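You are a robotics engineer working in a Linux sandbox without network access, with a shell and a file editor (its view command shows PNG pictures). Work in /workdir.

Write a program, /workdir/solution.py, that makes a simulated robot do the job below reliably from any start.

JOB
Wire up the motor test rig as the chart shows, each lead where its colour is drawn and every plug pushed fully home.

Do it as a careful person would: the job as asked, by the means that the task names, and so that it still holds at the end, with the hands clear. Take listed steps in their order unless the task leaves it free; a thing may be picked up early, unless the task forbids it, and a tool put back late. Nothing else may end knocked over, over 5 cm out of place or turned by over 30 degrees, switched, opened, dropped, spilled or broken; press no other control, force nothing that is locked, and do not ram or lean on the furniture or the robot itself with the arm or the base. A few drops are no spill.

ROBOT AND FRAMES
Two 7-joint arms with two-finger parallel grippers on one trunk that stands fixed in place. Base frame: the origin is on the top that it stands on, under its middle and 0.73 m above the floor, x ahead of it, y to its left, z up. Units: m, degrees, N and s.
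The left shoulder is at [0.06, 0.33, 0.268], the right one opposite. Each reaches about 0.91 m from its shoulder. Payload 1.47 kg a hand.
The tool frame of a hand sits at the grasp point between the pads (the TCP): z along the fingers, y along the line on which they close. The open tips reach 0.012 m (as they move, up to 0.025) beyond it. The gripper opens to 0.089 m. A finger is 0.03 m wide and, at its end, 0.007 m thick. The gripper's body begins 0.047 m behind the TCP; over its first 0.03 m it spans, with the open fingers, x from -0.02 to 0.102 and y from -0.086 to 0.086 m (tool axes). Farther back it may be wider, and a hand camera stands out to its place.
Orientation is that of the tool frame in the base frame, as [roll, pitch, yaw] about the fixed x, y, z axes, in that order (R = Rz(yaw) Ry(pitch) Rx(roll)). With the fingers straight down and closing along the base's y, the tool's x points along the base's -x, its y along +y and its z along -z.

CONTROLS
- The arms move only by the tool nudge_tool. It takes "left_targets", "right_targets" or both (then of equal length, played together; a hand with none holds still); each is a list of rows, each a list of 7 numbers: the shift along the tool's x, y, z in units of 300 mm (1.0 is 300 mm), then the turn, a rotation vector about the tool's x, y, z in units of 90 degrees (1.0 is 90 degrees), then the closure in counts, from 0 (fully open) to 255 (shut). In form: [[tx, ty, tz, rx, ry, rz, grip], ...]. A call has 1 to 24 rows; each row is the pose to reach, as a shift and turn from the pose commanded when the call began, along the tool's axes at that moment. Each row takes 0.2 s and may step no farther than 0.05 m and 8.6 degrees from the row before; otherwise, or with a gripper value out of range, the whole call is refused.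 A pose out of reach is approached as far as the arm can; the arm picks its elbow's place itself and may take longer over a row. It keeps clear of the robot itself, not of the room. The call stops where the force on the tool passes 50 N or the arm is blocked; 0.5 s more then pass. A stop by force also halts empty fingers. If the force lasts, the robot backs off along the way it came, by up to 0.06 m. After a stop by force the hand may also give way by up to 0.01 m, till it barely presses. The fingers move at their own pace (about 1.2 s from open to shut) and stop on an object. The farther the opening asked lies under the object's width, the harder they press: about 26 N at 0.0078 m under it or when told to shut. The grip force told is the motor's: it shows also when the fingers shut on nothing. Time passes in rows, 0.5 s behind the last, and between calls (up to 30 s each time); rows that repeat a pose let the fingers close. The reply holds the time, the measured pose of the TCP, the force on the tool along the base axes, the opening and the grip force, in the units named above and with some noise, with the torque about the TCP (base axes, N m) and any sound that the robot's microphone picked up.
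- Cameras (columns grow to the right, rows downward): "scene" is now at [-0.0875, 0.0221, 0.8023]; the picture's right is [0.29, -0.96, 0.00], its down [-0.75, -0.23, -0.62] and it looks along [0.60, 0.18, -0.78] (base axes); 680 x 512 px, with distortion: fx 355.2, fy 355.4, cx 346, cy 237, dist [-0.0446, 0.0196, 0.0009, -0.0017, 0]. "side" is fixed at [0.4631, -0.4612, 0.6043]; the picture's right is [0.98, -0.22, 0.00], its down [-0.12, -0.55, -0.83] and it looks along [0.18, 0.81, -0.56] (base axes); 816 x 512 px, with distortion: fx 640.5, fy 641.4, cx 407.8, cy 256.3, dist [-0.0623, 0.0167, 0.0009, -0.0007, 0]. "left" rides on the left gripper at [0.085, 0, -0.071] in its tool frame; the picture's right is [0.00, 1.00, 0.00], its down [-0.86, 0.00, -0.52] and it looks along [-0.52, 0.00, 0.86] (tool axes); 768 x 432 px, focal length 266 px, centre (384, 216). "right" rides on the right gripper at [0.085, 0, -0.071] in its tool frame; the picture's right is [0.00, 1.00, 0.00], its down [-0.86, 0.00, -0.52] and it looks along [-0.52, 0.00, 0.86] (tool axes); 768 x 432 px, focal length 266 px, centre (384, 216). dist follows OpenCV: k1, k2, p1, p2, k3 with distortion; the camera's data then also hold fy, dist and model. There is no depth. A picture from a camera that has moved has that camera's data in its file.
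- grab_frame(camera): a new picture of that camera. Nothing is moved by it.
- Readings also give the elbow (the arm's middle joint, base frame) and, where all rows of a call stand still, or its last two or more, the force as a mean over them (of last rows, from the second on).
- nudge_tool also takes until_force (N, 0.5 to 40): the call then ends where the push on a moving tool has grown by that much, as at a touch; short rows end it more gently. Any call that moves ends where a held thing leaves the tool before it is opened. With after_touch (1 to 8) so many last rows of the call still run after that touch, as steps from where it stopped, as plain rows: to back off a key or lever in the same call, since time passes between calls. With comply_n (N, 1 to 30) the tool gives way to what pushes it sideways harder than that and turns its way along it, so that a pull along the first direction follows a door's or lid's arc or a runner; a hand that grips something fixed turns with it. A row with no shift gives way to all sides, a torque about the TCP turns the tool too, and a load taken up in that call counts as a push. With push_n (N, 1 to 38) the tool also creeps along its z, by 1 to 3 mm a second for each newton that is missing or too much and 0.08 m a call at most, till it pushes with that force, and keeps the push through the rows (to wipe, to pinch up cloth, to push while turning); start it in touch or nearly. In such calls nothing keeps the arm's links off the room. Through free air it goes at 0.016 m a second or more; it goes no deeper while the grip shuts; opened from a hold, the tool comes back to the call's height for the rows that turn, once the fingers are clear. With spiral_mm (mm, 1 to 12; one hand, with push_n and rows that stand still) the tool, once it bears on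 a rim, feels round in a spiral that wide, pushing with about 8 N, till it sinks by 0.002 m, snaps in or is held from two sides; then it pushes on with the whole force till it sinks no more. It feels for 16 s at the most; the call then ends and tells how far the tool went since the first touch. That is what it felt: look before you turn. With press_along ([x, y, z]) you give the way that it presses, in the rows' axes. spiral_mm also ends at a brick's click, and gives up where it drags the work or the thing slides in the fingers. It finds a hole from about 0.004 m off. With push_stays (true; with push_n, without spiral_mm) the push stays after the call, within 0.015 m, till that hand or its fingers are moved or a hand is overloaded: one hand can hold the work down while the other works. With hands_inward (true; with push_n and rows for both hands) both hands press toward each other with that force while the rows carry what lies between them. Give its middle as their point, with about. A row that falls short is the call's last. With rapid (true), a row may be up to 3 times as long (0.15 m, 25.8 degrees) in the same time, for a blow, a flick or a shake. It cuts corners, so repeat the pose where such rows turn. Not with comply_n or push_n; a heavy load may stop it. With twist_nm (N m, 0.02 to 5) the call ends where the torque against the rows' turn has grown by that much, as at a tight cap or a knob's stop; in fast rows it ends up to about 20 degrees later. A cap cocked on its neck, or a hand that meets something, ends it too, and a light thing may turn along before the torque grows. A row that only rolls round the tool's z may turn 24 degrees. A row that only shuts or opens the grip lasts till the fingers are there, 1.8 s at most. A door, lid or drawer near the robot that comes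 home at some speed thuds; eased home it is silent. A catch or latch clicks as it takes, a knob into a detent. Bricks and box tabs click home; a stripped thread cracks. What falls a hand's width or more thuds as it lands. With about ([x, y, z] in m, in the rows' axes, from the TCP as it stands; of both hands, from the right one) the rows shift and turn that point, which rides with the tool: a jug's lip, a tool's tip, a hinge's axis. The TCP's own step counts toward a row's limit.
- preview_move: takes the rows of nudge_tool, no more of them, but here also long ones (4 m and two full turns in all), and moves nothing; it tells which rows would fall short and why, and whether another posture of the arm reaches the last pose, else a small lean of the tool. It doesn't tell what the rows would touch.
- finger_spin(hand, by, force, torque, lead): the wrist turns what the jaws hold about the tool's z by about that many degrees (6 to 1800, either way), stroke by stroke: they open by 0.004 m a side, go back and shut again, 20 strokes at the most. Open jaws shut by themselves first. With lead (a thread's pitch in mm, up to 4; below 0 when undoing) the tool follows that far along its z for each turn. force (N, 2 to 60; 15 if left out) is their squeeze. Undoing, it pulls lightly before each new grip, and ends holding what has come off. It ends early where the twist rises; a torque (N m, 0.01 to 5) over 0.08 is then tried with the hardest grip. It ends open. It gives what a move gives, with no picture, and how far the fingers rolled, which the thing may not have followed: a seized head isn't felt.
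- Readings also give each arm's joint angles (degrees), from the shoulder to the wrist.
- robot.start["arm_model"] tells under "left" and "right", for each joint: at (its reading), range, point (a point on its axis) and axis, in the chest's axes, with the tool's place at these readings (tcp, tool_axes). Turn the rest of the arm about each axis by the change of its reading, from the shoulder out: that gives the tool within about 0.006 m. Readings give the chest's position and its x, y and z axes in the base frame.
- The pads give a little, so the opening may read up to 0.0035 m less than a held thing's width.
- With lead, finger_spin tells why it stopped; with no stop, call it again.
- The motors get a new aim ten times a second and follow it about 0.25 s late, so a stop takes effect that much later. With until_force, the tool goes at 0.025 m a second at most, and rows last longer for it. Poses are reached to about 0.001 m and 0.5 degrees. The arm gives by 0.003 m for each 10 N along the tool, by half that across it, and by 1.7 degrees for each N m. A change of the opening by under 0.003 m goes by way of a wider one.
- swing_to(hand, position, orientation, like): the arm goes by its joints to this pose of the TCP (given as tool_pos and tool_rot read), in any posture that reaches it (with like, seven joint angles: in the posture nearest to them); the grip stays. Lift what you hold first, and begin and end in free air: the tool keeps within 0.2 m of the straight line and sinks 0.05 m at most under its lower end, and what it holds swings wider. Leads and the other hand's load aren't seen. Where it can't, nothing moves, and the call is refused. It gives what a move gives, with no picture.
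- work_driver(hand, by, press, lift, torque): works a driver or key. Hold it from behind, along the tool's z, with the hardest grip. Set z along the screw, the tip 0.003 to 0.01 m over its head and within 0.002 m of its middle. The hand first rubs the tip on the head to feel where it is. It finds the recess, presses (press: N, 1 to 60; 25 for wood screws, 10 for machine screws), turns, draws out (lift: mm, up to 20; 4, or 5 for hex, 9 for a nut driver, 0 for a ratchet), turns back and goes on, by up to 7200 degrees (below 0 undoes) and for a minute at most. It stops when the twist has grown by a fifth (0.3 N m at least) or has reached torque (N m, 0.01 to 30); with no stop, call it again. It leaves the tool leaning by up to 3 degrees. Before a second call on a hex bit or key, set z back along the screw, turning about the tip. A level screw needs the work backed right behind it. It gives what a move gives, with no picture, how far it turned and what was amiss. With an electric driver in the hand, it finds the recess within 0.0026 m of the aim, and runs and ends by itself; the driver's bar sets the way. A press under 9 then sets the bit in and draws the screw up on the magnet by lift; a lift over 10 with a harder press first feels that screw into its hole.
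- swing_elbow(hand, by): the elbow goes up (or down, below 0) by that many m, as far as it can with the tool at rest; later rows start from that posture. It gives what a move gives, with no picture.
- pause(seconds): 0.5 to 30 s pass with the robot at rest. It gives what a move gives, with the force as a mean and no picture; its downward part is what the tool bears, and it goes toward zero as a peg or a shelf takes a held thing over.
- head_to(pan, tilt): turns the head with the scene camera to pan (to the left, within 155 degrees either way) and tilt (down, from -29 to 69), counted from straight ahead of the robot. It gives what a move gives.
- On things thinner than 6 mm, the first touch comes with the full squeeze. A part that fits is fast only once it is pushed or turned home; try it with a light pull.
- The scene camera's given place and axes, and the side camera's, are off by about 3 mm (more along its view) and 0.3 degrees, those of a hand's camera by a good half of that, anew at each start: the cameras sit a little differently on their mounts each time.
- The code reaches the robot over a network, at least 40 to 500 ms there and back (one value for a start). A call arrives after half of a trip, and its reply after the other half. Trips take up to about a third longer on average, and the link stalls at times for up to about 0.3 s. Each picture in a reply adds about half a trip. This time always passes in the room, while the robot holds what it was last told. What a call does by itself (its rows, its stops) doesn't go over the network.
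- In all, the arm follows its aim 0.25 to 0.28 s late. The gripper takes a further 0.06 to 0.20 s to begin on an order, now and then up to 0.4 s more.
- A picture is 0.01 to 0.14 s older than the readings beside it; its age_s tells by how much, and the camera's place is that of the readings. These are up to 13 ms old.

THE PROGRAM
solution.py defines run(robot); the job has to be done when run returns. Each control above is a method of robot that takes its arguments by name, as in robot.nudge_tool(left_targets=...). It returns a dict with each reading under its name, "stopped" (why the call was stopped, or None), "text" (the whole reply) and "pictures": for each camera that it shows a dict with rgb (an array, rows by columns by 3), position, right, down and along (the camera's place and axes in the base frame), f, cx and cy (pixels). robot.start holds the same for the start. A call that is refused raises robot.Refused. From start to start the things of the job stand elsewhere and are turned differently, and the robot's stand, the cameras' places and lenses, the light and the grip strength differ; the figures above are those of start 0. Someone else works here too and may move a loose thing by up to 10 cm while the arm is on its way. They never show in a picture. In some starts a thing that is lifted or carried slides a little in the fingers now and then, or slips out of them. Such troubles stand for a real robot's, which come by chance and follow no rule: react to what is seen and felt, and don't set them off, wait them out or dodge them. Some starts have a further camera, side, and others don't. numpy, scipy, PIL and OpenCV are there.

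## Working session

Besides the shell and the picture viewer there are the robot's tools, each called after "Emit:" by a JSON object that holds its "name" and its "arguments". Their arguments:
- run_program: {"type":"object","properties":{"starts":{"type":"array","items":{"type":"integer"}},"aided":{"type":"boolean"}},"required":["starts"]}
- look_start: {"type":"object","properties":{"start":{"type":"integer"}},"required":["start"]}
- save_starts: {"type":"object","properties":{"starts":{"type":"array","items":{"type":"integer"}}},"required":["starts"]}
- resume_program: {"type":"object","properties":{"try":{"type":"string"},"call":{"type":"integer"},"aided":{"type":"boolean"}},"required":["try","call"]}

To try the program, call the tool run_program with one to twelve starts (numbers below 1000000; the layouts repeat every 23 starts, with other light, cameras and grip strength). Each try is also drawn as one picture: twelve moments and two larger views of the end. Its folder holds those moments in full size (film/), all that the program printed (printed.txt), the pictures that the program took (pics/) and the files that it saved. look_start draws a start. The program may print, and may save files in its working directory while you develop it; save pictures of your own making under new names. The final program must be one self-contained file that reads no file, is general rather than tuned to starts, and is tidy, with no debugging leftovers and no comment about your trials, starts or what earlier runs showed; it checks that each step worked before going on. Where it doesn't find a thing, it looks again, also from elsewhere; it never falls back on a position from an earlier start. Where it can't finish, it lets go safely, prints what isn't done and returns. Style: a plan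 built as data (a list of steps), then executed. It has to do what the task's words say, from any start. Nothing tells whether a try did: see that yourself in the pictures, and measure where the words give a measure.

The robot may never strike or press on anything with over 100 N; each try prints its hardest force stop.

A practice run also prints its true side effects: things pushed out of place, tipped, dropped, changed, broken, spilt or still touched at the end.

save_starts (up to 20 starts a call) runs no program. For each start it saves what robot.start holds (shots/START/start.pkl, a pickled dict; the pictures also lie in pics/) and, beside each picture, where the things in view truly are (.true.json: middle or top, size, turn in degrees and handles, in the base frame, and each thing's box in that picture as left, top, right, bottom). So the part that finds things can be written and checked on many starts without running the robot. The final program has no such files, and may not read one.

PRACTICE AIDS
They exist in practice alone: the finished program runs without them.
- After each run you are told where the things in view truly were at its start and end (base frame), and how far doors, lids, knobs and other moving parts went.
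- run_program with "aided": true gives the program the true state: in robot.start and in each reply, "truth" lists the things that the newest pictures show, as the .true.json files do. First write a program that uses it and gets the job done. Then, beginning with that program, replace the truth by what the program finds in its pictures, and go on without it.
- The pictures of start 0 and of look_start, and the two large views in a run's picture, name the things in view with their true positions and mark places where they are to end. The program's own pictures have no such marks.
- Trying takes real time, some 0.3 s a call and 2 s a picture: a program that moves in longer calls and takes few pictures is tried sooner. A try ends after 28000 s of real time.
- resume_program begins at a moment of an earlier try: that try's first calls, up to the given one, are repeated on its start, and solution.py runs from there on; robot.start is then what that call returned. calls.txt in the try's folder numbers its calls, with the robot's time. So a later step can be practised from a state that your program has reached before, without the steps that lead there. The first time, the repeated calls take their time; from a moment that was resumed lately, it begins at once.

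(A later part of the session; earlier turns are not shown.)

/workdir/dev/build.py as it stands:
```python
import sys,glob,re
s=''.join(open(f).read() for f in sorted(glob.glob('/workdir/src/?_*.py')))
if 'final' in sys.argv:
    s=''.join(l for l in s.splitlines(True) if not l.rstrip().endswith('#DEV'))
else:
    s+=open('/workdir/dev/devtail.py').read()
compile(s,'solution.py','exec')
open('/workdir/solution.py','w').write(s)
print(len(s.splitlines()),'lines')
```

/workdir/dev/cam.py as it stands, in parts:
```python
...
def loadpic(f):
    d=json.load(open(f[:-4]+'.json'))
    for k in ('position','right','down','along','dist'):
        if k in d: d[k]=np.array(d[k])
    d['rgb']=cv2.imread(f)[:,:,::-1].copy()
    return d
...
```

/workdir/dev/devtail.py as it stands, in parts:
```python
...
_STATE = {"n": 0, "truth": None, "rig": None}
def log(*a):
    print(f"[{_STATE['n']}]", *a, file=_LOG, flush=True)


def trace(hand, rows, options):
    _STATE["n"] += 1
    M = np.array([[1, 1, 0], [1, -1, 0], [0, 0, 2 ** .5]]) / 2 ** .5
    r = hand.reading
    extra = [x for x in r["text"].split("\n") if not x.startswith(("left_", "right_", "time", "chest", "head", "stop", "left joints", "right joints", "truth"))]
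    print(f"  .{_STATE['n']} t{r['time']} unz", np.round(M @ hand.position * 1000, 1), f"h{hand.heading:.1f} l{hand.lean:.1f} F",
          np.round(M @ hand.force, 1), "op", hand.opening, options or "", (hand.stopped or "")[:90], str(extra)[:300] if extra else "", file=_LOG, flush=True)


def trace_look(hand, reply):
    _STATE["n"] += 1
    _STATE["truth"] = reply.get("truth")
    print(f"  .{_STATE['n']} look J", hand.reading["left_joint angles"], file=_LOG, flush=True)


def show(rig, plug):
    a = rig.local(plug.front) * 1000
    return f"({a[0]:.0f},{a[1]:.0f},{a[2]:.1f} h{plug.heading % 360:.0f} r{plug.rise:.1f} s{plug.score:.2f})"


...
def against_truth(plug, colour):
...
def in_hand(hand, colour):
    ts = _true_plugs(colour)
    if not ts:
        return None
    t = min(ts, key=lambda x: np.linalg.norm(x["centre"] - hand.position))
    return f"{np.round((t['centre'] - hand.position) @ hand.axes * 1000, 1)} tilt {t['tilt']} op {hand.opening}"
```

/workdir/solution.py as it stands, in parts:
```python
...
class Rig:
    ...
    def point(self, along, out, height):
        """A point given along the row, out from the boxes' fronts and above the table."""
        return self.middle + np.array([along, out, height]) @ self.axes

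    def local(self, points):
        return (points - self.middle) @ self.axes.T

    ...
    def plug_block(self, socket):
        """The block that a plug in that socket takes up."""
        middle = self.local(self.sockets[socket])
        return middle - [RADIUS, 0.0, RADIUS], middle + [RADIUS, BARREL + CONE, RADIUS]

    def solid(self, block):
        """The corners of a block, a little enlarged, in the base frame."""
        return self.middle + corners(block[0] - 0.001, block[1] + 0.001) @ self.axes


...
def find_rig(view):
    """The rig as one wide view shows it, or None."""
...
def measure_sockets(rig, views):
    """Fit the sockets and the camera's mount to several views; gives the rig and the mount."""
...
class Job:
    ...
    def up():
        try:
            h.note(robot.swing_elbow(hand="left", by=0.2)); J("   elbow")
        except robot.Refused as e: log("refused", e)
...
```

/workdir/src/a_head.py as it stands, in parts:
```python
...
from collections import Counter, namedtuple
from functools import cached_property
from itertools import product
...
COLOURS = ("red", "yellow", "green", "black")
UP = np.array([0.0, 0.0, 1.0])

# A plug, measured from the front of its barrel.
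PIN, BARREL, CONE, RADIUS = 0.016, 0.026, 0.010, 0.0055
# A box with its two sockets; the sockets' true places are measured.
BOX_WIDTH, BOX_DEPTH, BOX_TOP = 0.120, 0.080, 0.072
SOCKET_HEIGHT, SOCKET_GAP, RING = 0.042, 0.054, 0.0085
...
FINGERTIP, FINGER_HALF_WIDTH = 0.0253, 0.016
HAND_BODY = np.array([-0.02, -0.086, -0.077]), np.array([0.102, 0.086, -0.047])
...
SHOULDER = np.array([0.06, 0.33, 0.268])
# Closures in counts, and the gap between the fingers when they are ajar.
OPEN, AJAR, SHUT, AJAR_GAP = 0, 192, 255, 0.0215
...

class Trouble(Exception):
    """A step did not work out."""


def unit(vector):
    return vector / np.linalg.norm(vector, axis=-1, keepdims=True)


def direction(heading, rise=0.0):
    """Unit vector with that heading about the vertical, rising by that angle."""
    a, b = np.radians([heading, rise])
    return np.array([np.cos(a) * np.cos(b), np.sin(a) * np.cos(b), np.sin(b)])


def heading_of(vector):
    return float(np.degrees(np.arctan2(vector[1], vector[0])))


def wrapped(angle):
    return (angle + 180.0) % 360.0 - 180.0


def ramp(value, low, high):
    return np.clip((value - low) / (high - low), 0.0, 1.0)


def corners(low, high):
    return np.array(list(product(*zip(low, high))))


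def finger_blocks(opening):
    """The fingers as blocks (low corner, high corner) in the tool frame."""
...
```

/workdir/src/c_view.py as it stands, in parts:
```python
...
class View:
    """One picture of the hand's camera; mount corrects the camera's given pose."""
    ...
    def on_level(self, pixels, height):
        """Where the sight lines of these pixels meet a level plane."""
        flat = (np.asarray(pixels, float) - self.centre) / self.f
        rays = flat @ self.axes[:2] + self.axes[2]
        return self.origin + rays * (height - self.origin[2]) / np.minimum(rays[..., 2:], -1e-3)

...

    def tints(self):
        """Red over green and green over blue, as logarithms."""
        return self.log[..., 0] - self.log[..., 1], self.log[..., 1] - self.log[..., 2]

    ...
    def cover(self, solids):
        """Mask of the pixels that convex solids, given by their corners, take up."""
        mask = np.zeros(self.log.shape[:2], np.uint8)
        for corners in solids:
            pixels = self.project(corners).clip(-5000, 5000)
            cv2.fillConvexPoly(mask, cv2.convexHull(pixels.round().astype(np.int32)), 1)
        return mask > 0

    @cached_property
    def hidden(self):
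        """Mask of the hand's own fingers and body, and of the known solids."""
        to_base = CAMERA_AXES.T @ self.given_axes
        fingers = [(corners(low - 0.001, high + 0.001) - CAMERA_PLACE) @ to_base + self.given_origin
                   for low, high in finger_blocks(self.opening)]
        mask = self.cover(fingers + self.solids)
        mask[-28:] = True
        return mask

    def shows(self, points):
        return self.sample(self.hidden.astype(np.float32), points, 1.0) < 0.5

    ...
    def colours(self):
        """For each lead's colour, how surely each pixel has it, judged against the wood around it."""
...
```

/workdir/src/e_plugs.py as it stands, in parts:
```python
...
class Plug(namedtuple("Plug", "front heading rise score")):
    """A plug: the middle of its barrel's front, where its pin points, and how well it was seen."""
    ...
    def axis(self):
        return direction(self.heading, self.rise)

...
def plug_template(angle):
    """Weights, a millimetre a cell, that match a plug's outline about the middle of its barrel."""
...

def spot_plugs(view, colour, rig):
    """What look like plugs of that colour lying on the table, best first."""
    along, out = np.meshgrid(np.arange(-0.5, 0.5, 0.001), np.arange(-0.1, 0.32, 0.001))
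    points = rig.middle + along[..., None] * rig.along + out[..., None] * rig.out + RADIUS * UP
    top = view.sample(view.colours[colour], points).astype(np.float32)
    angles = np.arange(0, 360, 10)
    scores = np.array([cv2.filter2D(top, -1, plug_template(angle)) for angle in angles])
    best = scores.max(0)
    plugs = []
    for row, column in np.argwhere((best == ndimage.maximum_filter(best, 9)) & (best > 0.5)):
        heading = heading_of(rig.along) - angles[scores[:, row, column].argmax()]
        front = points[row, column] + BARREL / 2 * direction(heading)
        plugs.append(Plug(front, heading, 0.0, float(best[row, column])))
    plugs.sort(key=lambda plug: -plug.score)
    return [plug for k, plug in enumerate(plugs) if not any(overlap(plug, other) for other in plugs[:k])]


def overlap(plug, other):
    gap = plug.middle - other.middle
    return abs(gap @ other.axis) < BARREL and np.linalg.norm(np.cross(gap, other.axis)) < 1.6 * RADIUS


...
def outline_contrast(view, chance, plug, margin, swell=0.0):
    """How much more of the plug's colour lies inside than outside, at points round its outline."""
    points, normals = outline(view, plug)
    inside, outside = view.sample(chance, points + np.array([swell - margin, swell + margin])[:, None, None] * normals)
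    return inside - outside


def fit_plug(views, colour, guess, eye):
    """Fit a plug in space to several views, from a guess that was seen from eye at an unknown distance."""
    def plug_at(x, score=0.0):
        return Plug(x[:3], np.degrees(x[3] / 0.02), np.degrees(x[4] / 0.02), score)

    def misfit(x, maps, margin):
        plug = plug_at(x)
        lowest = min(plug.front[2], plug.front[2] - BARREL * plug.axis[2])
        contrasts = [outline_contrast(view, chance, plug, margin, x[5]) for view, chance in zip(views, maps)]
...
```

```bash
cd /workdir && python3 - <<'EOF'
p='src/a_head.py'
s=open(p).read()
a=s.index('# Closures in counts'); b=s.index('class Trouble')
s=s[:a]+'''# Closures in counts, and how far the fingers open to take a barrel and a cable.
OPEN, SHUT, BARREL_GAP, CABLE_GAP = 0, 255, 0.019, 0.012
# Heights of the tool's point: over a held plug's axis, clear of the seated plugs, clear of all on the boxes.
GRIP_BELOW, CARRY_HEIGHT, CRUISE_HEIGHT = 0.0213, 0.087, 0.145


'''+s[b:]
s=s.replace('''PIN, BARREL, CONE, RADIUS = 0.016, 0.026, 0.010, 0.0055
''','''PIN, BARREL, CONE, RADIUS, CABLE = 0.016, 0.026, 0.010, 0.0055, 0.40
''').replace('# A plug, measured from the front of its barrel.',"# A plug's parts, and the cable between two plugs.")
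s=s.replace('''    a, b = np.radians([heading, rise])
    return np.array([np.cos(a) * np.cos(b), np.sin(a) * np.cos(b), np.sin(b)])
''','''    a, b = np.broadcast_arrays(np.radians(heading), np.radians(rise))
    return np.stack([np.cos(a) * np.cos(b), np.sin(a) * np.cos(b), np.sin(b)], -1)
''')
s=s.replace("return float(np.degrees(np.arctan2(vector[1], vector[0])))","return np.degrees(np.arctan2(vector[..., 1], vector[..., 0]))")
s=s.replace('''def corners(low, high):''','''def flat(points):
    return points * np.array([1.0, 1.0, 0.0])


def corners(low, high):''')
open(p,'w').write(s)
p='src/c_view.py'
s=open(p).read()
s=s.replace('''        flat = (np.asarray(pixels, float) - self.centre) / self.f
        rays = flat @ self.axes[:2] + self.axes[2]
''','''        rays = (np.asarray(pixels, float) - self.centre) / self.f @ self.axes[:2] + self.axes[2]
''')
a=s.index('    def shows('); b=s.index('    @cached_property\n    def colours')
s=s[:a]+s[b:]
s=s.replace('''    def tints(self):''','''    def unwarp(self, image, corner, steps, size, outside):
        """An image of this view, drawn anew on a plane grid of that size (columns, rows)."""
        lens = np.array([[self.f, 0, self.centre[0]], [0, self.f, self.centre[1]], [0, 0, 1]])
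        matrix = lens @ self.axes @ np.column_stack([*steps, corner - self.origin])
        return cv2.warpPerspective(image, matrix, size, flags=cv2.WARP_INVERSE_MAP | cv2.INTER_LINEAR,
                                   borderValue=(outside,) * 4)

    def tints(self):''')
open(p,'w').write(s)
EOF
cat > src/b_motion.py <<'EOF'
# ---------------------------------------------------------------- moving a hand

def tool_axes(heading, lean=0.0):
    """Axes of a hand that points down, its camera looking along heading; lean tips the view up."""
    ahead = direction(heading)
    upright = Rotation.from_matrix(np.column_stack([-ahead, np.cross(UP, ahead), -UP]))
    return upright * Rotation.from_euler("y", -lean, degrees=True)


def wrist_heading(position, heading):
    """A heading as the left wrist gets to it: it can't turn past the way the arm itself points."""
    limit = heading_of(position - SHOULDER)
    return limit + (heading - limit) % 360.0


def wrist_room(position, heading):
    """How far a heading, counted as the wrist does, lies from the wrist's stops."""
    return 180.0 - abs(heading - heading_of(position - SHOULDER) - 180.0)


class Hand:
    """One arm: its readings, and the pose that it was last told to take (aim, aim_axes, heading)."""

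    def __init__(self, robot, side):
        self.robot, self.side = robot, side
        self.grip, self.mount, self.heading = OPEN, np.zeros(6), 360.0
        self.aim, self.aim_axes = np.zeros(3), Rotation.identity()
        self.note(robot.start, 1.0)

    def note(self, reading, trust=0.0):
        """Take in a reply; trust is the share by which the aim is drawn to the measured pose."""
        self.reading = reading  #DEV
        self.position = np.array(reading[f"{self.side}_tool_pos"], float)
        self.axes = Rotation.from_euler("xyz", reading[f"{self.side}_tool_rot"], degrees=True)
        self.opening, self.joints = reading[f"{self.side}_opening"], reading[f"{self.side}_joint angles"]
        self.stopped, self.snapped = reading.get("stopped"), "snap" in reading.get("text", "")
        if self.stopped or np.linalg.norm(self.position - self.aim) > 0.01:
            trust = 1.0
        self.aim = self.aim + trust * (self.position - self.aim)
        self.aim_axes = self.aim_axes * (self.aim_axes.inv() * self.axes) ** trust
        self.heading += wrapped(heading_of(np.cross(self.aim_axes.apply([0, 1, 0]), UP)) - self.heading)

    def nudge(self, poses, trust=0.0, **options):
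        """Play a list of (position, axes)."""
        to_tool = self.aim_axes.inv()
        rows = [[*to_tool.apply(position - self.aim) / 0.3, *(to_tool * axes).as_rotvec(True) / 90.0, self.grip]
                for position, axes in poses]
        reading = self.robot.nudge_tool(**{f"{self.side}_targets": np.array(rows).tolist()}, **options)
        self.aim, self.aim_axes = poses[-1]
        self.note(reading, trust)
        trace(self, rows, options)  #DEV

    def move(self, position, heading=None, lean=0.0, step=0.04, **options):
        """Go along a straight line; tells whether the move ran to its end."""
        goal = np.array([self.heading if heading is None else heading, lean])
        for _ in range(6):
            down = self.aim_axes.inv().apply(-UP)
            angles = np.array([self.heading, np.degrees(np.arctan2(down[0], down[2]))])
            shift, turn, roll = position - self.aim, goal - angles, tool_axes(*angles).inv() * self.aim_axes
            swing = np.linalg.norm(turn) + np.degrees(roll.magnitude())
            count = int(max(np.linalg.norm(shift) / step, swing / 8.0)) + 1
            poses = [(self.aim + share * shift, tool_axes(*(angles + share * turn)) * roll ** (1 - share))
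                     for share in np.arange(1, min(count, 20) + 1) / count]
            self.nudge(poses + poses[-1:], 0.3, **options)
            if self.stopped or count <= 20:
                return not self.stopped
        return False

    def reach(self, position, heading=None, lean=0.0, within=0.008, **options):
        """Move through free air and make sure of getting there."""
        heading = self.heading if heading is None else heading
        for _ in range(5):
            if not self.move(position, heading, lean, **options):
                raise Trouble(f"the {self.side} hand was stopped on its way")
            askew = (self.axes.inv() * tool_axes(heading, lean)).magnitude()
            miss = max(np.linalg.norm(position - self.position), 0.04 * askew)
            if miss < within:
                return
        if miss > within + 0.002:
            raise Trouble(f"the {self.side} hand can't reach its place")

    def shift(self, vector, step=0.01, **options):
        """Shift the aim, also while touching something; tells whether that ran to its end."""
        count = int(np.linalg.norm(vector) / step) + 1
        self.nudge([(self.aim + k / count * vector, self.aim_axes) for k in range(1, count + 1)], **options)
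        return not self.stopped

    def press_ahead(self, force, **options):
        """Push with that force the way a held plug points."""
        self.nudge([(self.aim, self.aim_axes)] * 12, 1.0, push_n=force, press_along=[-1, 0, 0], **options)

    def set_grip(self, grip):
        if grip != self.grip:
            self.grip = grip
            self.nudge([(self.aim, self.aim_axes)])

    def open_to(self, gap):
        self.set_grip(int(np.interp(gap, [0.012, 0.0186, 0.0259, 0.054], [222, 200, 180, 100])))

    def mind_elbow(self):
        """Bring the elbow back up over the arm, which keeps the shoulder off the chart."""
        if abs(self.joints[2]) > 25:
            with suppress(self.robot.Refused):
                self.note(self.robot.swing_elbow(hand=self.side, by=0.2))
                trace(self, [], "elbow")  #DEV

    def look(self):
        reply = self.robot.grab_frame(camera=self.side)
        trace_look(self, reply)  #DEV
        return View(reply["pictures"][self.side], self.opening, self.mount)


EOF
sed -i 's/^from functools import cached_property/from contextlib import suppress\nfrom functools import cached_property/' src/a_head.py
python3 - <<'EOF'
p='/workdir/src/e_plugs.py'
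s=open(p).read()
a=s.index('def spot_plugs'); b=s.index('def overlap')
s=s[:a]+s[b:]
a=s.index('def fit_plug')
s=s[:a]+'''def fit_plug(views, colour, guess):
    """Fit a plug in space to several views, from a guess that may be wrong in height and which end is which."""
    def plug_at(x, score=0.0):
        return Plug(x[:3], np.degrees(x[3] / 0.02), np.degrees(x[4] / 0.02), score)

    def misfit(x, maps, margin):
        plug = plug_at(x)
        lowest = min(plug.front[2], plug.front[2] - BARREL * plug.axis[2])
        contrasts = [outline_contrast(view, chance, plug, margin, x[5]) for view, chance in zip(views, maps)]
        return np.r_[1 - np.concatenate(contrasts), min(lowest - RADIUS, 0) / 0.0005, x[5] / 0.002,
                     0.15 * np.tanh((plug.middle[2] - RADIUS) / 0.002), 0.15 * np.tanh(plug.rise / 3)]

    rough, fine = [[cv2.GaussianBlur(view.colours[colour], (0, 0), sigma) for view in views] for sigma in (2.5, 1.0)]
    fits = []
    for heading in (guess.heading, guess.heading + 180):
        starts = [np.r_[flat(guess.middle) + height * UP + BARREL / 2 * direction(heading, rise),
                        np.radians([heading, rise]) * 0.02, 0.0]
                  for height, rise in product(np.arange(RADIUS, 0.05, 0.004), (0, -15, 15, -30))]
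        x = min(starts, key=lambda x: np.sum(misfit(x, rough, 0.002) ** 2))
        for maps, margin in ((rough, 0.002), (fine, 0.001)):
            x = optimize.least_squares(misfit, x, args=(maps, margin), x_scale=0.001, max_nfev=25).x
        plug = plug_at(x)
        score = np.mean([outline_contrast(view, view.colours[colour], plug, 0.0018, x[5]).mean() for view in views])
        across = np.linspace(-0.002, 0.002, 5)[:, None] * np.cross(plug.axis, UP)
        ends = plug.front + np.array([-0.043, 0.020])[:, None, None] * plug.axis + across
        tail, tip = np.mean([view.sample(view.colours[colour], ends).max(1) for view in views], 0)
        fits.append((score + 0.15 * (tail - tip), plug_at(x, float(score))))
    return max(fits, key=lambda fit: fit[0])[1]


class Survey:
    """The leads in front of the rig: for each colour a map from straight above, a millimetre a cell.

    A place in space counts as taken by a lead where the views that show it agree on its colour.
    """

    CORNER, SIZE, STEP = np.array([-0.5, -0.02]), (950, 320), 0.004

    def __init__(self, rig, views, seated):
        self.rig, self.views, self.seated = rig, views, seated
        self.blocks = rig.blocks + [rig.plug_block(socket) for socket in seated]
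        images = [np.dstack([np.where(view.hidden, 255, 255 * view.colours[colour]) for colour in COLOURS])
                  .astype(np.uint8) for view in views]
        masks = [~ndimage.binary_dilation(view.hidden) * np.uint8(255) for view in views]
        tops = np.zeros((2, *self.SIZE[::-1], len(COLOURS)), np.uint8)
        for height in np.arange(0.002, 0.062, 0.0025):
            grid = rig.point(*self.CORNER, height), 0.001 * rig.axes[:2], self.SIZE
            lowest = second = np.full_like(tops[0], 255)
            for view, image in zip(views, images):
                level = view.unwarp(image, *grid, 255)
                lowest, second = np.minimum(lowest, level), np.minimum(second, np.maximum(lowest, level))
            shown = sum(view.unwarp(mask, *grid, 0) > 127 for view, mask in zip(views, masks))[..., None]
            band = int(height > SOCKET_HEIGHT - 0.018)
            tops[band] = np.maximum(tops[band], np.where(shown >= 4, second, lowest) * (shown >= 2))
        self.low, self.high = [dict(zip(COLOURS, top.transpose(2, 0, 1) / np.float32(255))) for top in tops]
        self.maps = {colour: np.maximum(self.low[colour], self.high[colour]) for colour in COLOURS}

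    def cells(self, points):
        return (self.rig.local(points)[..., :2] - self.CORNER) / 0.001

    def sample(self, image, points):
        cells = self.cells(points)
        return ndimage.map_coordinates(image, [cells[..., 1], cells[..., 0]], order=1)

    def erased(self, image, points, width):
        """A copy of a map without a stripe along these points."""
        return cv2.polylines(image.copy(), [self.cells(points).round().astype(np.int32)], False, 0, round(width * 1000))

    def views_of(self, point):
        """The three views that show a point best."""
        def remoteness(view):
            return np.linalg.norm(point - view.origin) + view.sample(view.hidden * 1.0, point[None], 1.0)[0]
        return sorted(self.views, key=remoteness)[:3]

    def plugs(self, colour, count):
        """The likeliest loose plugs of a colour, best first."""
        high = self.high[colour]
        for socket in self.seated:
            high = self.erased(high, self.rig.sockets[socket] + np.outer([0, BARREL + CONE], self.rig.out), 0.022)
        top = np.maximum(self.low[colour], high)
        best, angles = np.zeros_like(top), np.zeros_like(top)
        for angle in range(0, 360, 10):
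            score = cv2.filter2D(top, -1, plug_template(angle))
            best, angles = np.maximum(best, score), np.where(score > best, angle, angles)
        guesses = []
        for row, column in np.argwhere((best == ndimage.maximum_filter(best, 9)) & (best > 0.4)):
            heading = heading_of(self.rig.along) - angles[row, column]
            middle = self.rig.point(*self.CORNER + [0.001 * column, 0.001 * row], RADIUS)
            guesses.append(Plug(middle + BARREL / 2 * direction(heading), heading, 0.0, best[row, column]))
        fits = [fit_plug(self.views_of(guess.middle), colour, guess) for guess in distinct(guesses)[:count + 1]]
        return distinct(fits)[:count]

    def trace(self, colour, start, heading, length):
        """Points, one STEP apart, along the cable that leaves start with that heading, as far as it is seen."""
        image = cv2.GaussianBlur(self.maps[colour], (0, 0), 1.2)
        turns = np.array([-18.0, -9.0, -3.0, 0.0, 3.0, 9.0, 18.0])
        paths, headings, scores = flat(start)[None, None], np.array([heading]), np.zeros(1)
        best = 0.0, paths[0]
        for _ in range(int(length / self.STEP)):
            parents = np.repeat(np.arange(len(paths)), len(turns))
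            headings = (headings[:, None] + turns).ravel()
            ends = paths[parents, -1] + self.STEP * direction(headings)
            scores = (scores[:, None] - 0.001 * turns ** 2).ravel() + self.sample(image, ends) - 0.3
            order = np.argsort(-scores)
            states = np.c_[ends[order, :2] / 0.0015, headings[order] / 8].round()
            kept = order[np.sort(np.unique(states, axis=0, return_index=True)[1])[:60]]
            paths = np.concatenate([paths[parents[kept]], ends[kept, None]], axis=1)
            headings, scores = headings[kept], scores[kept]
            if scores[0] > best[0]:
                best = scores[0], paths[0]
            elif scores[0] < best[0] - 2.5:
                break
        return best[1]

    def others(self, colour):
        return np.maximum.reduce([self.maps[other] for other in COLOURS if other != colour])

    def clutter(self, image, points, headings, inner, outer):
        """Square millimetres taken in a map on both sides of these points, along the fingers' width."""
        aside = np.arange(inner + 0.0005, outer, 0.0015)
        grid = np.stack(np.meshgrid(np.arange(-0.016, 0.0161, 0.0016), np.r_[aside, -aside]), -1).reshape(-1, 2)
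        return (self.sample(image, spread(points, headings, grid)) > 0.55).sum(-1) * 1.5 * 1.6

    def headroom(self, points, headings, gap):
        """How low an upright hand with that gap can bring its tool point before it meets a box or a seated plug."""
        floor = np.zeros(np.shape(headings))
        for low, high in finger_blocks(gap) + [HAND_BODY]:
            sides = [np.linspace(a, b, int((b - a) / 0.012) + 2) for a, b in zip(low[:2], high[:2])]
            grid = np.stack(np.meshgrid(*sides), -1).reshape(-1, 2) * [-1, 1]
            along, out, _ = np.moveaxis(self.rig.local(spread(points, headings, grid)), -1, 0)
            for start, end in self.blocks:
                inside = (abs(along - (start[0] + end[0]) / 2) < (end[0] - start[0]) / 2 + 0.003) & \\
                         (abs(out - (start[1] + end[1]) / 2) < (end[1] - start[1]) / 2 + 0.003)
                floor = np.maximum(floor, inside.any(-1) * (end[2] + high[2]))
        return floor


def spread(points, headings, grid):
    """For each point and heading, the places that a grid of (ahead, aside) gives."""
    ahead = direction(headings)[..., None, :]
    return points[..., None, :] + grid[:, :1] * ahead + grid[:, 1:] * np.cross(UP, ahead)


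def distinct(plugs):
    """The plugs, best first, without those that overlap a better one."""
    plugs = sorted(plugs, key=lambda plug: -plug.score)
    return [plug for k, plug in enumerate(plugs) if not any(overlap(plug, other) for other in plugs[:k])]


# ---------------------------------------------------------------- choosing where to take hold

Hold = namedtuple("Hold", "plug point heading gap cost")
Drag = namedtuple("Drag", "hold point heading cost")
TABLE_GRIP = RADIUS + GRIP_BELOW


def awkwardness(survey, points, headings):
    """1 for each reason why a barrel lying there can't be taken and turned to the boxes without its cable wrapping."""
    wrist = wrist_heading(points, headings)
    return 1.0 * (wrist_room(points, wrist) < 9) + (abs(wrist - wrist_heading(points, survey.rig.facing)) > 185)


def mess_at(survey, colour, points, headings, gap):
    """Square millimetres of leads under and between the fingers, besides what they are to hold."""
    return (survey.clutter(survey.others(colour), points, headings, 0.0, gap / 2 + 0.008)
            + survey.clutter(survey.maps[colour], points, headings, gap / 2 - 0.0015, gap / 2 + 0.008))


def barrel_hold(survey, colour, plug, failures):
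    """The best hold on a plug's barrel from which it can be plugged in; its cost is under 1 where that is clear."""
    behind = np.arange(0.019, 0.0301, 0.0025)
    points = plug.front - behind[:, None] * plug.axis + GRIP_BELOW * UP
    headings = np.full(len(points), plug.heading)
    costs = (mess_at(survey, colour, points, headings, BARREL_GAP) / 20 + (behind - behind[0]) / 0.03
             + 10 * (survey.headroom(points, headings, BARREL_GAP) > points[:, 2])
             + 10 * awkwardness(survey, points, headings) + dislike(points, failures)
             + 10 * ramp(plug.score, 0.72, 0.6) + 3 * ramp(abs(plug.rise), 9, 20))
    k = costs.argmin()
    return Hold(plug, points[k], wrist_heading(points[k], plug.heading), BARREL_GAP, costs[k])


def dislike(points, failures):
    """A cost for holds near those that failed."""
    return sum(0.7 * (np.linalg.norm(flat(points - failure), axis=-1) < 0.014) for failure in failures)


def drag_holds(survey, colour, plug, path, failures):
    """Holds, either way round, on a plug or the cable behind it, each with the cable's length up to there."""
    reach = 4
    lengths = np.r_[0.022, BARREL + CONE + Survey.STEP * np.arange(reach, len(path) - reach)]
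    inner = np.arange(reach, len(path) - reach)
    points = np.vstack([plug.front - lengths[0] * plug.axis + GRIP_BELOW * UP,
                        (path[inner - 2] + path[inner] + path[inner + 2]) / 3 + (FINGERTIP - 0.002) * UP])
    headings = np.r_[plug.heading, heading_of(path[inner - 3] - path[inner + 3])]
    holds = []
    for gap, part in ((BARREL_GAP, slice(0, 1)), (CABLE_GAP, slice(1, None))):
        for turn in (0, 180):
            where, wrist = points[part], wrist_heading(points[part], headings[part] + turn)
            costs = (mess_at(survey, colour, where, wrist, gap) / 10 + lengths[part] / 0.06
                     + 100 * (survey.headroom(where, wrist, gap) > np.maximum(where[:, 2], TABLE_GRIP))
                     + 100 * (wrist_room(where, wrist) < 9) + 3 * dislike(where, failures)
                     + 0.002 * abs(wrist - survey.rig.facing))
            if gap == BARREL_GAP:
                costs = costs + 10 * ramp(plug.score, 0.72, 0.6)
            else:
                costs = costs + 3 * ramp(survey.sample(survey.maps[colour], where), 0.7, 0.3)
            holds += [(Hold(plug, *hold, gap, cost), length)
                      for *hold, cost, length in zip(where, wrist, costs, lengths[part])]
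    return sorted(holds, key=lambda item: item[0].cost)


def best_drag(survey, colour, plug, anchor, failures):
    """How to take a plug that can't be plugged in from where it lies to a clear place; anchor is its other end."""
    rig = survey.rig
    path = survey.trace(colour, plug.front - (BARREL + CONE) * plug.axis, plug.heading + 180, 0.28)
    shifts = np.arange(-0.12, 0.121, 0.012)
    along, out, turns = [axis.ravel() for axis in np.meshgrid(shifts, shifts, [0, -25, 25, -50, 50, -80, 80])]
    shifts = np.c_[along, out] @ rig.axes[:2]
    drags = []
    for hold, length in drag_holds(survey, colour, plug, path, failures)[:1]:
        moving = np.vstack([plug.front, path[:int(length / Survey.STEP) + 8]])
        taken = np.maximum(survey.others(colour), survey.erased(survey.maps[colour], moving, 0.018))
        arm = flat(plug.front - 0.019 * plug.axis - hold.point)
        points, wrists = hold.point + shifts, hold.heading + turns
        barrels = points + np.linalg.norm(arm) * direction(heading_of(arm) + turns)
        headings = plug.heading + turns
        costs = (np.linalg.norm(shifts, axis=1) / 0.1 + abs(turns) * length / 6
                 + (shifts @ unit(arm)).clip(0) * length / 0.003 + 100 * (wrist_room(points, wrists) < 9))
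        for places in (points, barrels):
            along, out, _ = rig.local(places).T
            costs += ramp(out, 0.18, 0.22) * 10 + ramp(out, 0.075, 0.03) * 2 + ramp(abs(along), 0.28, 0.36) * 10
        if anchor is not None:
            costs += 20 * ramp(np.linalg.norm(flat(points - anchor), axis=1), 0.8 * (CABLE - length), CABLE - length)
        costs += (survey.clutter(taken, barrels, headings, 0.0, 0.02) / 25
                  + survey.clutter(taken, barrels, headings, 0.02, 0.032) / 200
                  + survey.clutter(taken, points, wrists, 0.0, hold.gap / 2 + 0.008) / 50
                  + 100 * (survey.headroom(points, wrists, hold.gap) > np.maximum(points[:, 2], TABLE_GRIP))
                  + 5 * (survey.headroom(barrels - 0.015 * rig.out, headings, BARREL_GAP) > TABLE_GRIP)
                  + 3 * sum(awkwardness(survey, barrels, headings + error) for error in (-20, 0, 20))
                  + 5 * (np.linalg.norm(flat(barrels - hold.point - arm), axis=1) + abs(turns) * 0.001 < 0.025))
        k = costs.argmin()
        drags.append(Drag(hold, points[k], wrists[k], hold.cost + costs[k]))
    return min(drags, key=lambda drag: drag.cost)


'''
open(p,'w').write(s)
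EOF
cat > src/f_job.py <<'EOF'
# ---------------------------------------------------------------- the job

# Where the hand stands to look: along the row, out from it, height, turn from facing it, lean.
SOCKET_VIEWS = ((0.06, 0.055, 0.14, 0, 25), (0.14, 0.035, 0.135, 40, 0), (0.0, 0.045, 0.135, -35, 0),
                (-0.14, 0.055, 0.14, 0, 25), (-0.10, 0.045, 0.135, 35, 0), (-0.22, 0.035, 0.135, -40, 0))
SURVEY_VIEWS = ((0.08, 0.12, CRUISE_HEIGHT, 0, -15), (0.16, 0.01, CRUISE_HEIGHT, 0, -25),
                (0.0, 0.01, CRUISE_HEIGHT, 0, -25), (-0.16, 0.01, CRUISE_HEIGHT, 0, -25),
                (-0.08, 0.12, CRUISE_HEIGHT, 0, -15))


class Job:
    """What is known so far, and the things that the plan's steps do."""

    def __init__(self, robot):
        self.hand, self.idle_hand = Hand(robot, "left"), Hand(robot, "right")
        self.rig, self.chart, self.seated, self.failures = None, None, set(), []

    def look(self):
        view = self.hand.look()
        if self.rig:
            view.solids = [self.rig.solid(block) for block in self.rig.blocks]
        return view

    def look_from(self, position, heading, lean=0.0):
        self.hand.reach(position, wrist_heading(position, heading), lean)
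        self.hand.mind_elbow()
        return self.look()

    def looks(self, rig, stands):
        self.rise()
        self.hand.grip = OPEN
        return [self.look_from(rig.point(along, out, height), rig.facing + turn, lean)
                for along, out, height, turn, lean in stands]

    def rise(self):
        if self.hand.position[2] < CRUISE_HEIGHT - 0.005:
            self.hand.reach(flat(self.hand.aim) + CRUISE_HEIGHT * UP)
            self.hand.mind_elbow()

    def make_room(self):
        self.idle_hand.reach(np.array([0.42, -0.22, 0.33]))
        self.hand.reach(np.array([0.47, 0.36, 0.31]), 330.0)
        self.hand.reach(np.array([0.50, 0.30, 0.30]), 230.0)

    def find_sockets(self):
        rough = find_rig(self.look_from(np.array([0.52, 0.26, 0.28]), 135, -10))
        if rough is None:
            raise Trouble("the boxes aren't in sight")
        self.rig, self.hand.mount = measure_sockets(rough, self.looks(rough, SOCKET_VIEWS))
        log("rig", self.rig.middle, self.rig.facing, self.hand.mount * 1000)  #DEV

    def read_chart(self):
        self.chart = read_chart(self.looks(self.rig, [(-0.04, -0.015, 0.2, 0, 50)])[0], self.rig)
        if self.chart is None:
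            raise Trouble("the chart can't be read")

    def wire(self, colour):
        """Do the next thing for one lead: plug one end in, or lay a plug where it can be taken."""
        ends = [k for k in range(8) if self.chart[k] == colour]
        sockets = [k for k in ends if k not in self.seated]
        survey = Survey(self.rig, self.looks(self.rig, SURVEY_VIEWS), self.seated)
        plugs = survey.plugs(colour, len(sockets))
        holds = [barrel_hold(survey, colour, plug, self.failures) for plug in plugs]
        log_survey(self, survey, colour, holds)  #DEV
        if not plugs:
            raise Trouble("no plug is in sight")
        hold = min(holds, key=lambda hold: hold.cost + 2 * self.rig.local(hold.point)[1] * (hold.cost < 1)
                   + (hold.cost >= 1))
        if hold.cost < 1:
            twins = [plug for plug in plugs if plug is not hold.plug]
            on_left = twins and np.cross(hold.plug.axis, twins[0].middle - hold.plug.middle)[2] > 0
            self.plug_in(survey, colour, hold, sockets[-1] if on_left else sockets[0])
        else:
            anchors = [self.rig.sockets[k] + (BARREL + CONE) * self.rig.out for k in ends if k in self.seated] + [None]
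            drag = min((best_drag(survey, colour, plug, anchors[0], self.failures) for plug in plugs),
                       key=lambda drag: drag.cost + 10 * ramp(drag.hold.plug.score, 0.7, 0.3))
            log_drag(self, survey, colour, drag)  #DEV
            self.drag(survey, colour, drag)

    def hover(self, hold):
        self.hand.open_to(hold.gap)
        self.hand.reach(flat(hold.point) + CRUISE_HEIGHT * UP, hold.heading)
        self.hand.mind_elbow()
        self.hand.reach(flat(hold.point) + (hold.point[2] + CARRY_HEIGHT - TABLE_GRIP) * UP, hold.heading, within=0.0015)

    def take(self, survey, colour, hold):
        """From over a hold, go down and grip; gives the tool's place at the grip."""
        hand = self.hand
        self.failures.append(hold.point)
        hand.move(hold.point, hold.heading, step=0.02, until_force=3)
        if hand.position[2] > max(hold.point[2], TABLE_GRIP) + 0.0025:
            raise Trouble("something lies under the fingers")
        hand.set_grip(SHUT)
        place = hand.position
        log("gripped", place[2], hand.opening)  #DEV
        if not self.holding(hold):
            raise Trouble("the fingers didn't close on what they should")
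        back = -0.03 * direction(hold.plug.heading)
        over = hold.plug.front + np.linspace(-BARREL, PIN, 15)[:, None] * hold.plug.axis
        covers = np.maximum(survey.others(colour), survey.high[colour] * (hold.plug.middle[2] < 0.015))
        if survey.sample(covers, over).max() > 0.55 and \
                survey.headroom(place + back, hold.heading, hold.gap) < TABLE_GRIP:
            hand.move(hand.aim + back + 0.003 * UP, step=0.01, until_force=4)
        hand.reach(flat(hand.aim) + (place[2] + CARRY_HEIGHT - TABLE_GRIP) * UP, step=0.015, until_force=5)
        if not self.holding(hold):
            raise Trouble("the lead slipped out of the fingers")
        self.failures.pop()
        return place

    def holding(self, hold):
        low, high = (0.0095, 0.0128) if hold.gap == BARREL_GAP else (0.0008, 0.0075)
        return low < self.hand.opening < high

    def drag(self, survey, colour, drag):
        hand = self.hand
        self.hover(drag.hold)
        place = self.take(survey, colour, drag.hold)
        hand.move(flat(drag.point) + hand.aim[2] * UP, drag.heading, step=0.015, until_force=4)
        hand.move(flat(hand.aim) + (place[2] + 0.001) * UP, step=0.02, until_force=3)
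        hand.open_to(drag.hold.gap)
        self.rise()

    def plug_in(self, survey, colour, hold, socket):
        hand, rig = self.hand, self.rig
        self.hover(hold)
        view = self.look()
        plug = fit_plug(survey.views_of(hold.plug.middle) + [view], colour, hold.plug)
        seen = outline_contrast(view, view.colours[colour], plug, 0.002).mean()
        log("refit", show(rig, plug), round(seen, 2), against_truth(plug, colour))  #DEV
        if seen < 0.4 or np.linalg.norm(plug.front - hold.plug.front) > 0.004:
            raise Trouble("the plug isn't where it was")
        hold = hold._replace(plug=plug, point=hold.point + plug.front - hold.plug.front,
                             heading=hold.heading + wrapped(plug.heading - hold.plug.heading))
        place = self.take(survey, colour, hold)
        lean = -plug.rise * (abs(plug.rise) > 3)
        grip = tool_axes(hold.heading).inv().apply(plug.front - place) * [1, 0, 1]
        target = rig.sockets[socket] - tool_axes(rig.facing, lean).apply(grip)
        hand.look(); log("in hand", in_hand(hand, colour), "believed", grip * 1000)  #DEV
        along, out, height = rig.local(hand.aim)
        if out < 0.065:
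            hand.reach(rig.point(along, 0.07, height), step=0.02, until_force=5)
        facing = wrist_heading(target, rig.facing)
        hand.reach(rig.point(rig.local(target)[0], 0.07, CARRY_HEIGHT), facing, step=0.02, until_force=5)
        hand.look(); log("in hand", in_hand(hand, colour))  #DEV
        if not self.holding(hold):
            raise Trouble("the plug slipped out of the fingers")
        hand.reach(target + (PIN + 0.008) * rig.out, facing, lean, step=0.02, within=0.0008)
        hand.shift(-(PIN + 0.010) * rig.out, until_force=5)
        snapped = hand.snapped
        log("first push", rig.local(hand.position) - rig.local(target), snapped)  #DEV
        if (hand.position - target) @ rig.out > PIN - 0.005:
            hand.press_ahead(18, spiral_mm=6)
            snapped |= hand.snapped
        for force in (18, 28):
            if not snapped:
                hand.press_ahead(force)
                snapped |= hand.snapped
        log("pushed", socket, rig.local(hand.position) - rig.local(target), snapped)  #DEV
        hand.open_to(BARREL_GAP)
        self.rise()
        if not snapped:
            raise Trouble("the plug didn't snap home")
        self.seated.add(socket)


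def run(robot):
    job = Job(robot)
    job.make_room()
    job.find_sockets()
    job.read_chart()
    for colour in ("green", "yellow", "black", "red"):
        for _ in range(6):
            if all(k in job.seated for k in range(8) if job.chart[k] == colour):
                break
            try:
                job.wire(colour)
            except Trouble as trouble:
                log("TROUBLE", colour, trouble)  #DEV
                job.hand.open_to(BARREL_GAP)
    job.rise()
    job.look_from(job.rig.point(0, 0.035, 0.21), job.rig.facing, -20)
    print("seated", len(job.seated))
EOF
python3 - <<'EOF'
p='/workdir/dev/devtail.py'
s=open(p).read()
s=s.replace('''f"h{hand.heading:.1f} l{hand.lean:.1f} F",
          np.round(M @ hand.force, 1), "op", hand.opening,''','''f"h{hand.heading:.1f} J", np.round(hand.joints[:3]), "F",
          np.round(M @ r[hand.side + "_wrist_force"], 1), "op", hand.opening,''')
s=s.replace('''    print(f"  .{_STATE['n']} look J", hand.reading["left_joint angles"], file=_LOG, flush=True)''','''    print(f"  .{_STATE['n']} look", file=_LOG, flush=True)''')
s+='''

def _picture(survey):
    paint = {"red": (60, 60, 255), "yellow": (0, 220, 255), "green": (60, 220, 60), "black": (255, 200, 200)}
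    im = np.maximum.reduce([survey.maps[c][..., None] * np.array(paint[c]) for c in COLOURS]).astype(np.uint8).copy()
    for k in range(8):
        cv2.circle(im, tuple(survey.cells(survey.rig.sockets[k]).round().astype(int).tolist()), 4, (255, 255, 255), -1 if k in survey.seated else 1)
    return im


def _box(im, survey, point, heading, half, colour):
    grid = np.array([[-.016, -half], [.016, -half], [.024, 0], [.016, half], [-.016, half]])
    cv2.polylines(im, [survey.cells(spread(point, np.array(heading), grid)).round().astype(np.int32)], True, colour, 1)


def log_survey(job, survey, colour, holds):
    log("SURVEY", colour, sorted(job.seated), [f"{show(job.rig, h.plug)} c{h.cost:.1f}" for h in holds])
    im = _STATE["im"] = _picture(survey)
    for h in holds:
        _box(im, survey, h.point, h.heading, h.gap / 2 + 0.007, (255, 255, 255) if h.cost < 1 else (128, 128, 128))
    cv2.imwrite(f"map_{_STATE['n']:03d}.png", im)
    import pickle
    pickle.dump(dict(sockets=job.rig.sockets, mount=job.hand.mount, chart=job.chart, seated=set(job.seated), colour=colour, failures=list(job.failures), heading=job.hand.heading), open(f"state_{_STATE['n']:03d}.pkl", "wb"))


def log_drag(job, survey, colour, drag):
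    h = drag.hold
    log("DRAG", np.round(job.rig.local(h.point)[:2] * 1000), f"h{h.heading:.0f} gap {h.gap} c{h.cost:.1f} to", np.round(job.rig.local(drag.point)[:2] * 1000), f"h{drag.heading:.0f} c{drag.cost:.1f}")
    im = _STATE["im"]
    _box(im, survey, h.point, h.heading, h.gap / 2 + 0.007, (255, 0, 255))
    _box(im, survey, drag.point, drag.heading, h.gap / 2 + 0.007, (255, 255, 0))
    cv2.imwrite(f"map_{_STATE['n']:03d}.png", im)
'''
open(p,'w').write(s)
EOF
python3 dev/build.py
cat > dev/t_survey.py <<'EOF'
import sys,glob,time,json,os; sys.path.insert(0,'/workdir/dev')
from cam import loadpic
from pics import looks
os.chdir('/tmp'); exec(open('/workdir/solution.py').read())
d='/workdir/runs/010_start0'; L=looks(d)
V=[View(loadpic(L[n]),0.089) for n in (5,7,9,11,13,15,17)]
rig,mount=measure_sockets(find_rig(V[0]),V[1:])
vs=[View(loadpic(L[n]),o,mount) for n,o in ((51,.089),(53,.0215),(55,.0215),(57,.0215),(60,.089))]
for v in vs: v.solids=[rig.solid(b) for b in rig.blocks]
t=time.time(); [v.colours for v in vs]; print(time.time()-t)
S=Survey(rig,vs,{5}); print(time.time()-t)
ps=S.plugs('green',1); print(time.time()-t,[show(rig,p) for p in ps])
hs=[barrel_hold(S,'green',p,[]) for p in ps]; print(hs)
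class J: pass
j=J(); j.rig=rig; j.seated={5}; j.hand=J(); j.hand.mount=mount; j.hand.heading=0; j.chart=None; j.failures=[]
log_survey(j,S,'green',hs)
dr=best_drag(S,'green',ps[0],rig.sockets[5],[]); print(time.time()-t)
log_drag(j,S,'green',dr); print(open('log.txt').read())
cv2.imwrite('/workdir/view/a.jpg',_STATE['im'])
EOF
python3 dev/t_survey.py
```

```text
1070 lines
0.65366530418396
1.2345702648162842
2.6862363815307617 ['(111,32,5.5 h197 r-0.1 s1.00)']
[Hold(plug=Plug(front=array([0.5845, 0.377 , 0.0055]), heading=np.float64(-162.77106492453112), rise=np.float64(-0.08130956939712444), score=1.0), point=array([0.605 , 0.3834, 0.0268]), heading=np.float64(197.22893507546888), gap=0.019, cost=np.float64(10.083333333333334))]
3.4611074924468994
[0] SURVEY green [5] ['(111,32,5.5 h197 r-0.1 s1.00) c10.1']
[0] DRAG [167.  63.] h190 gap 0.012 c1.2 to [275. 111.] h190 c2.4
```

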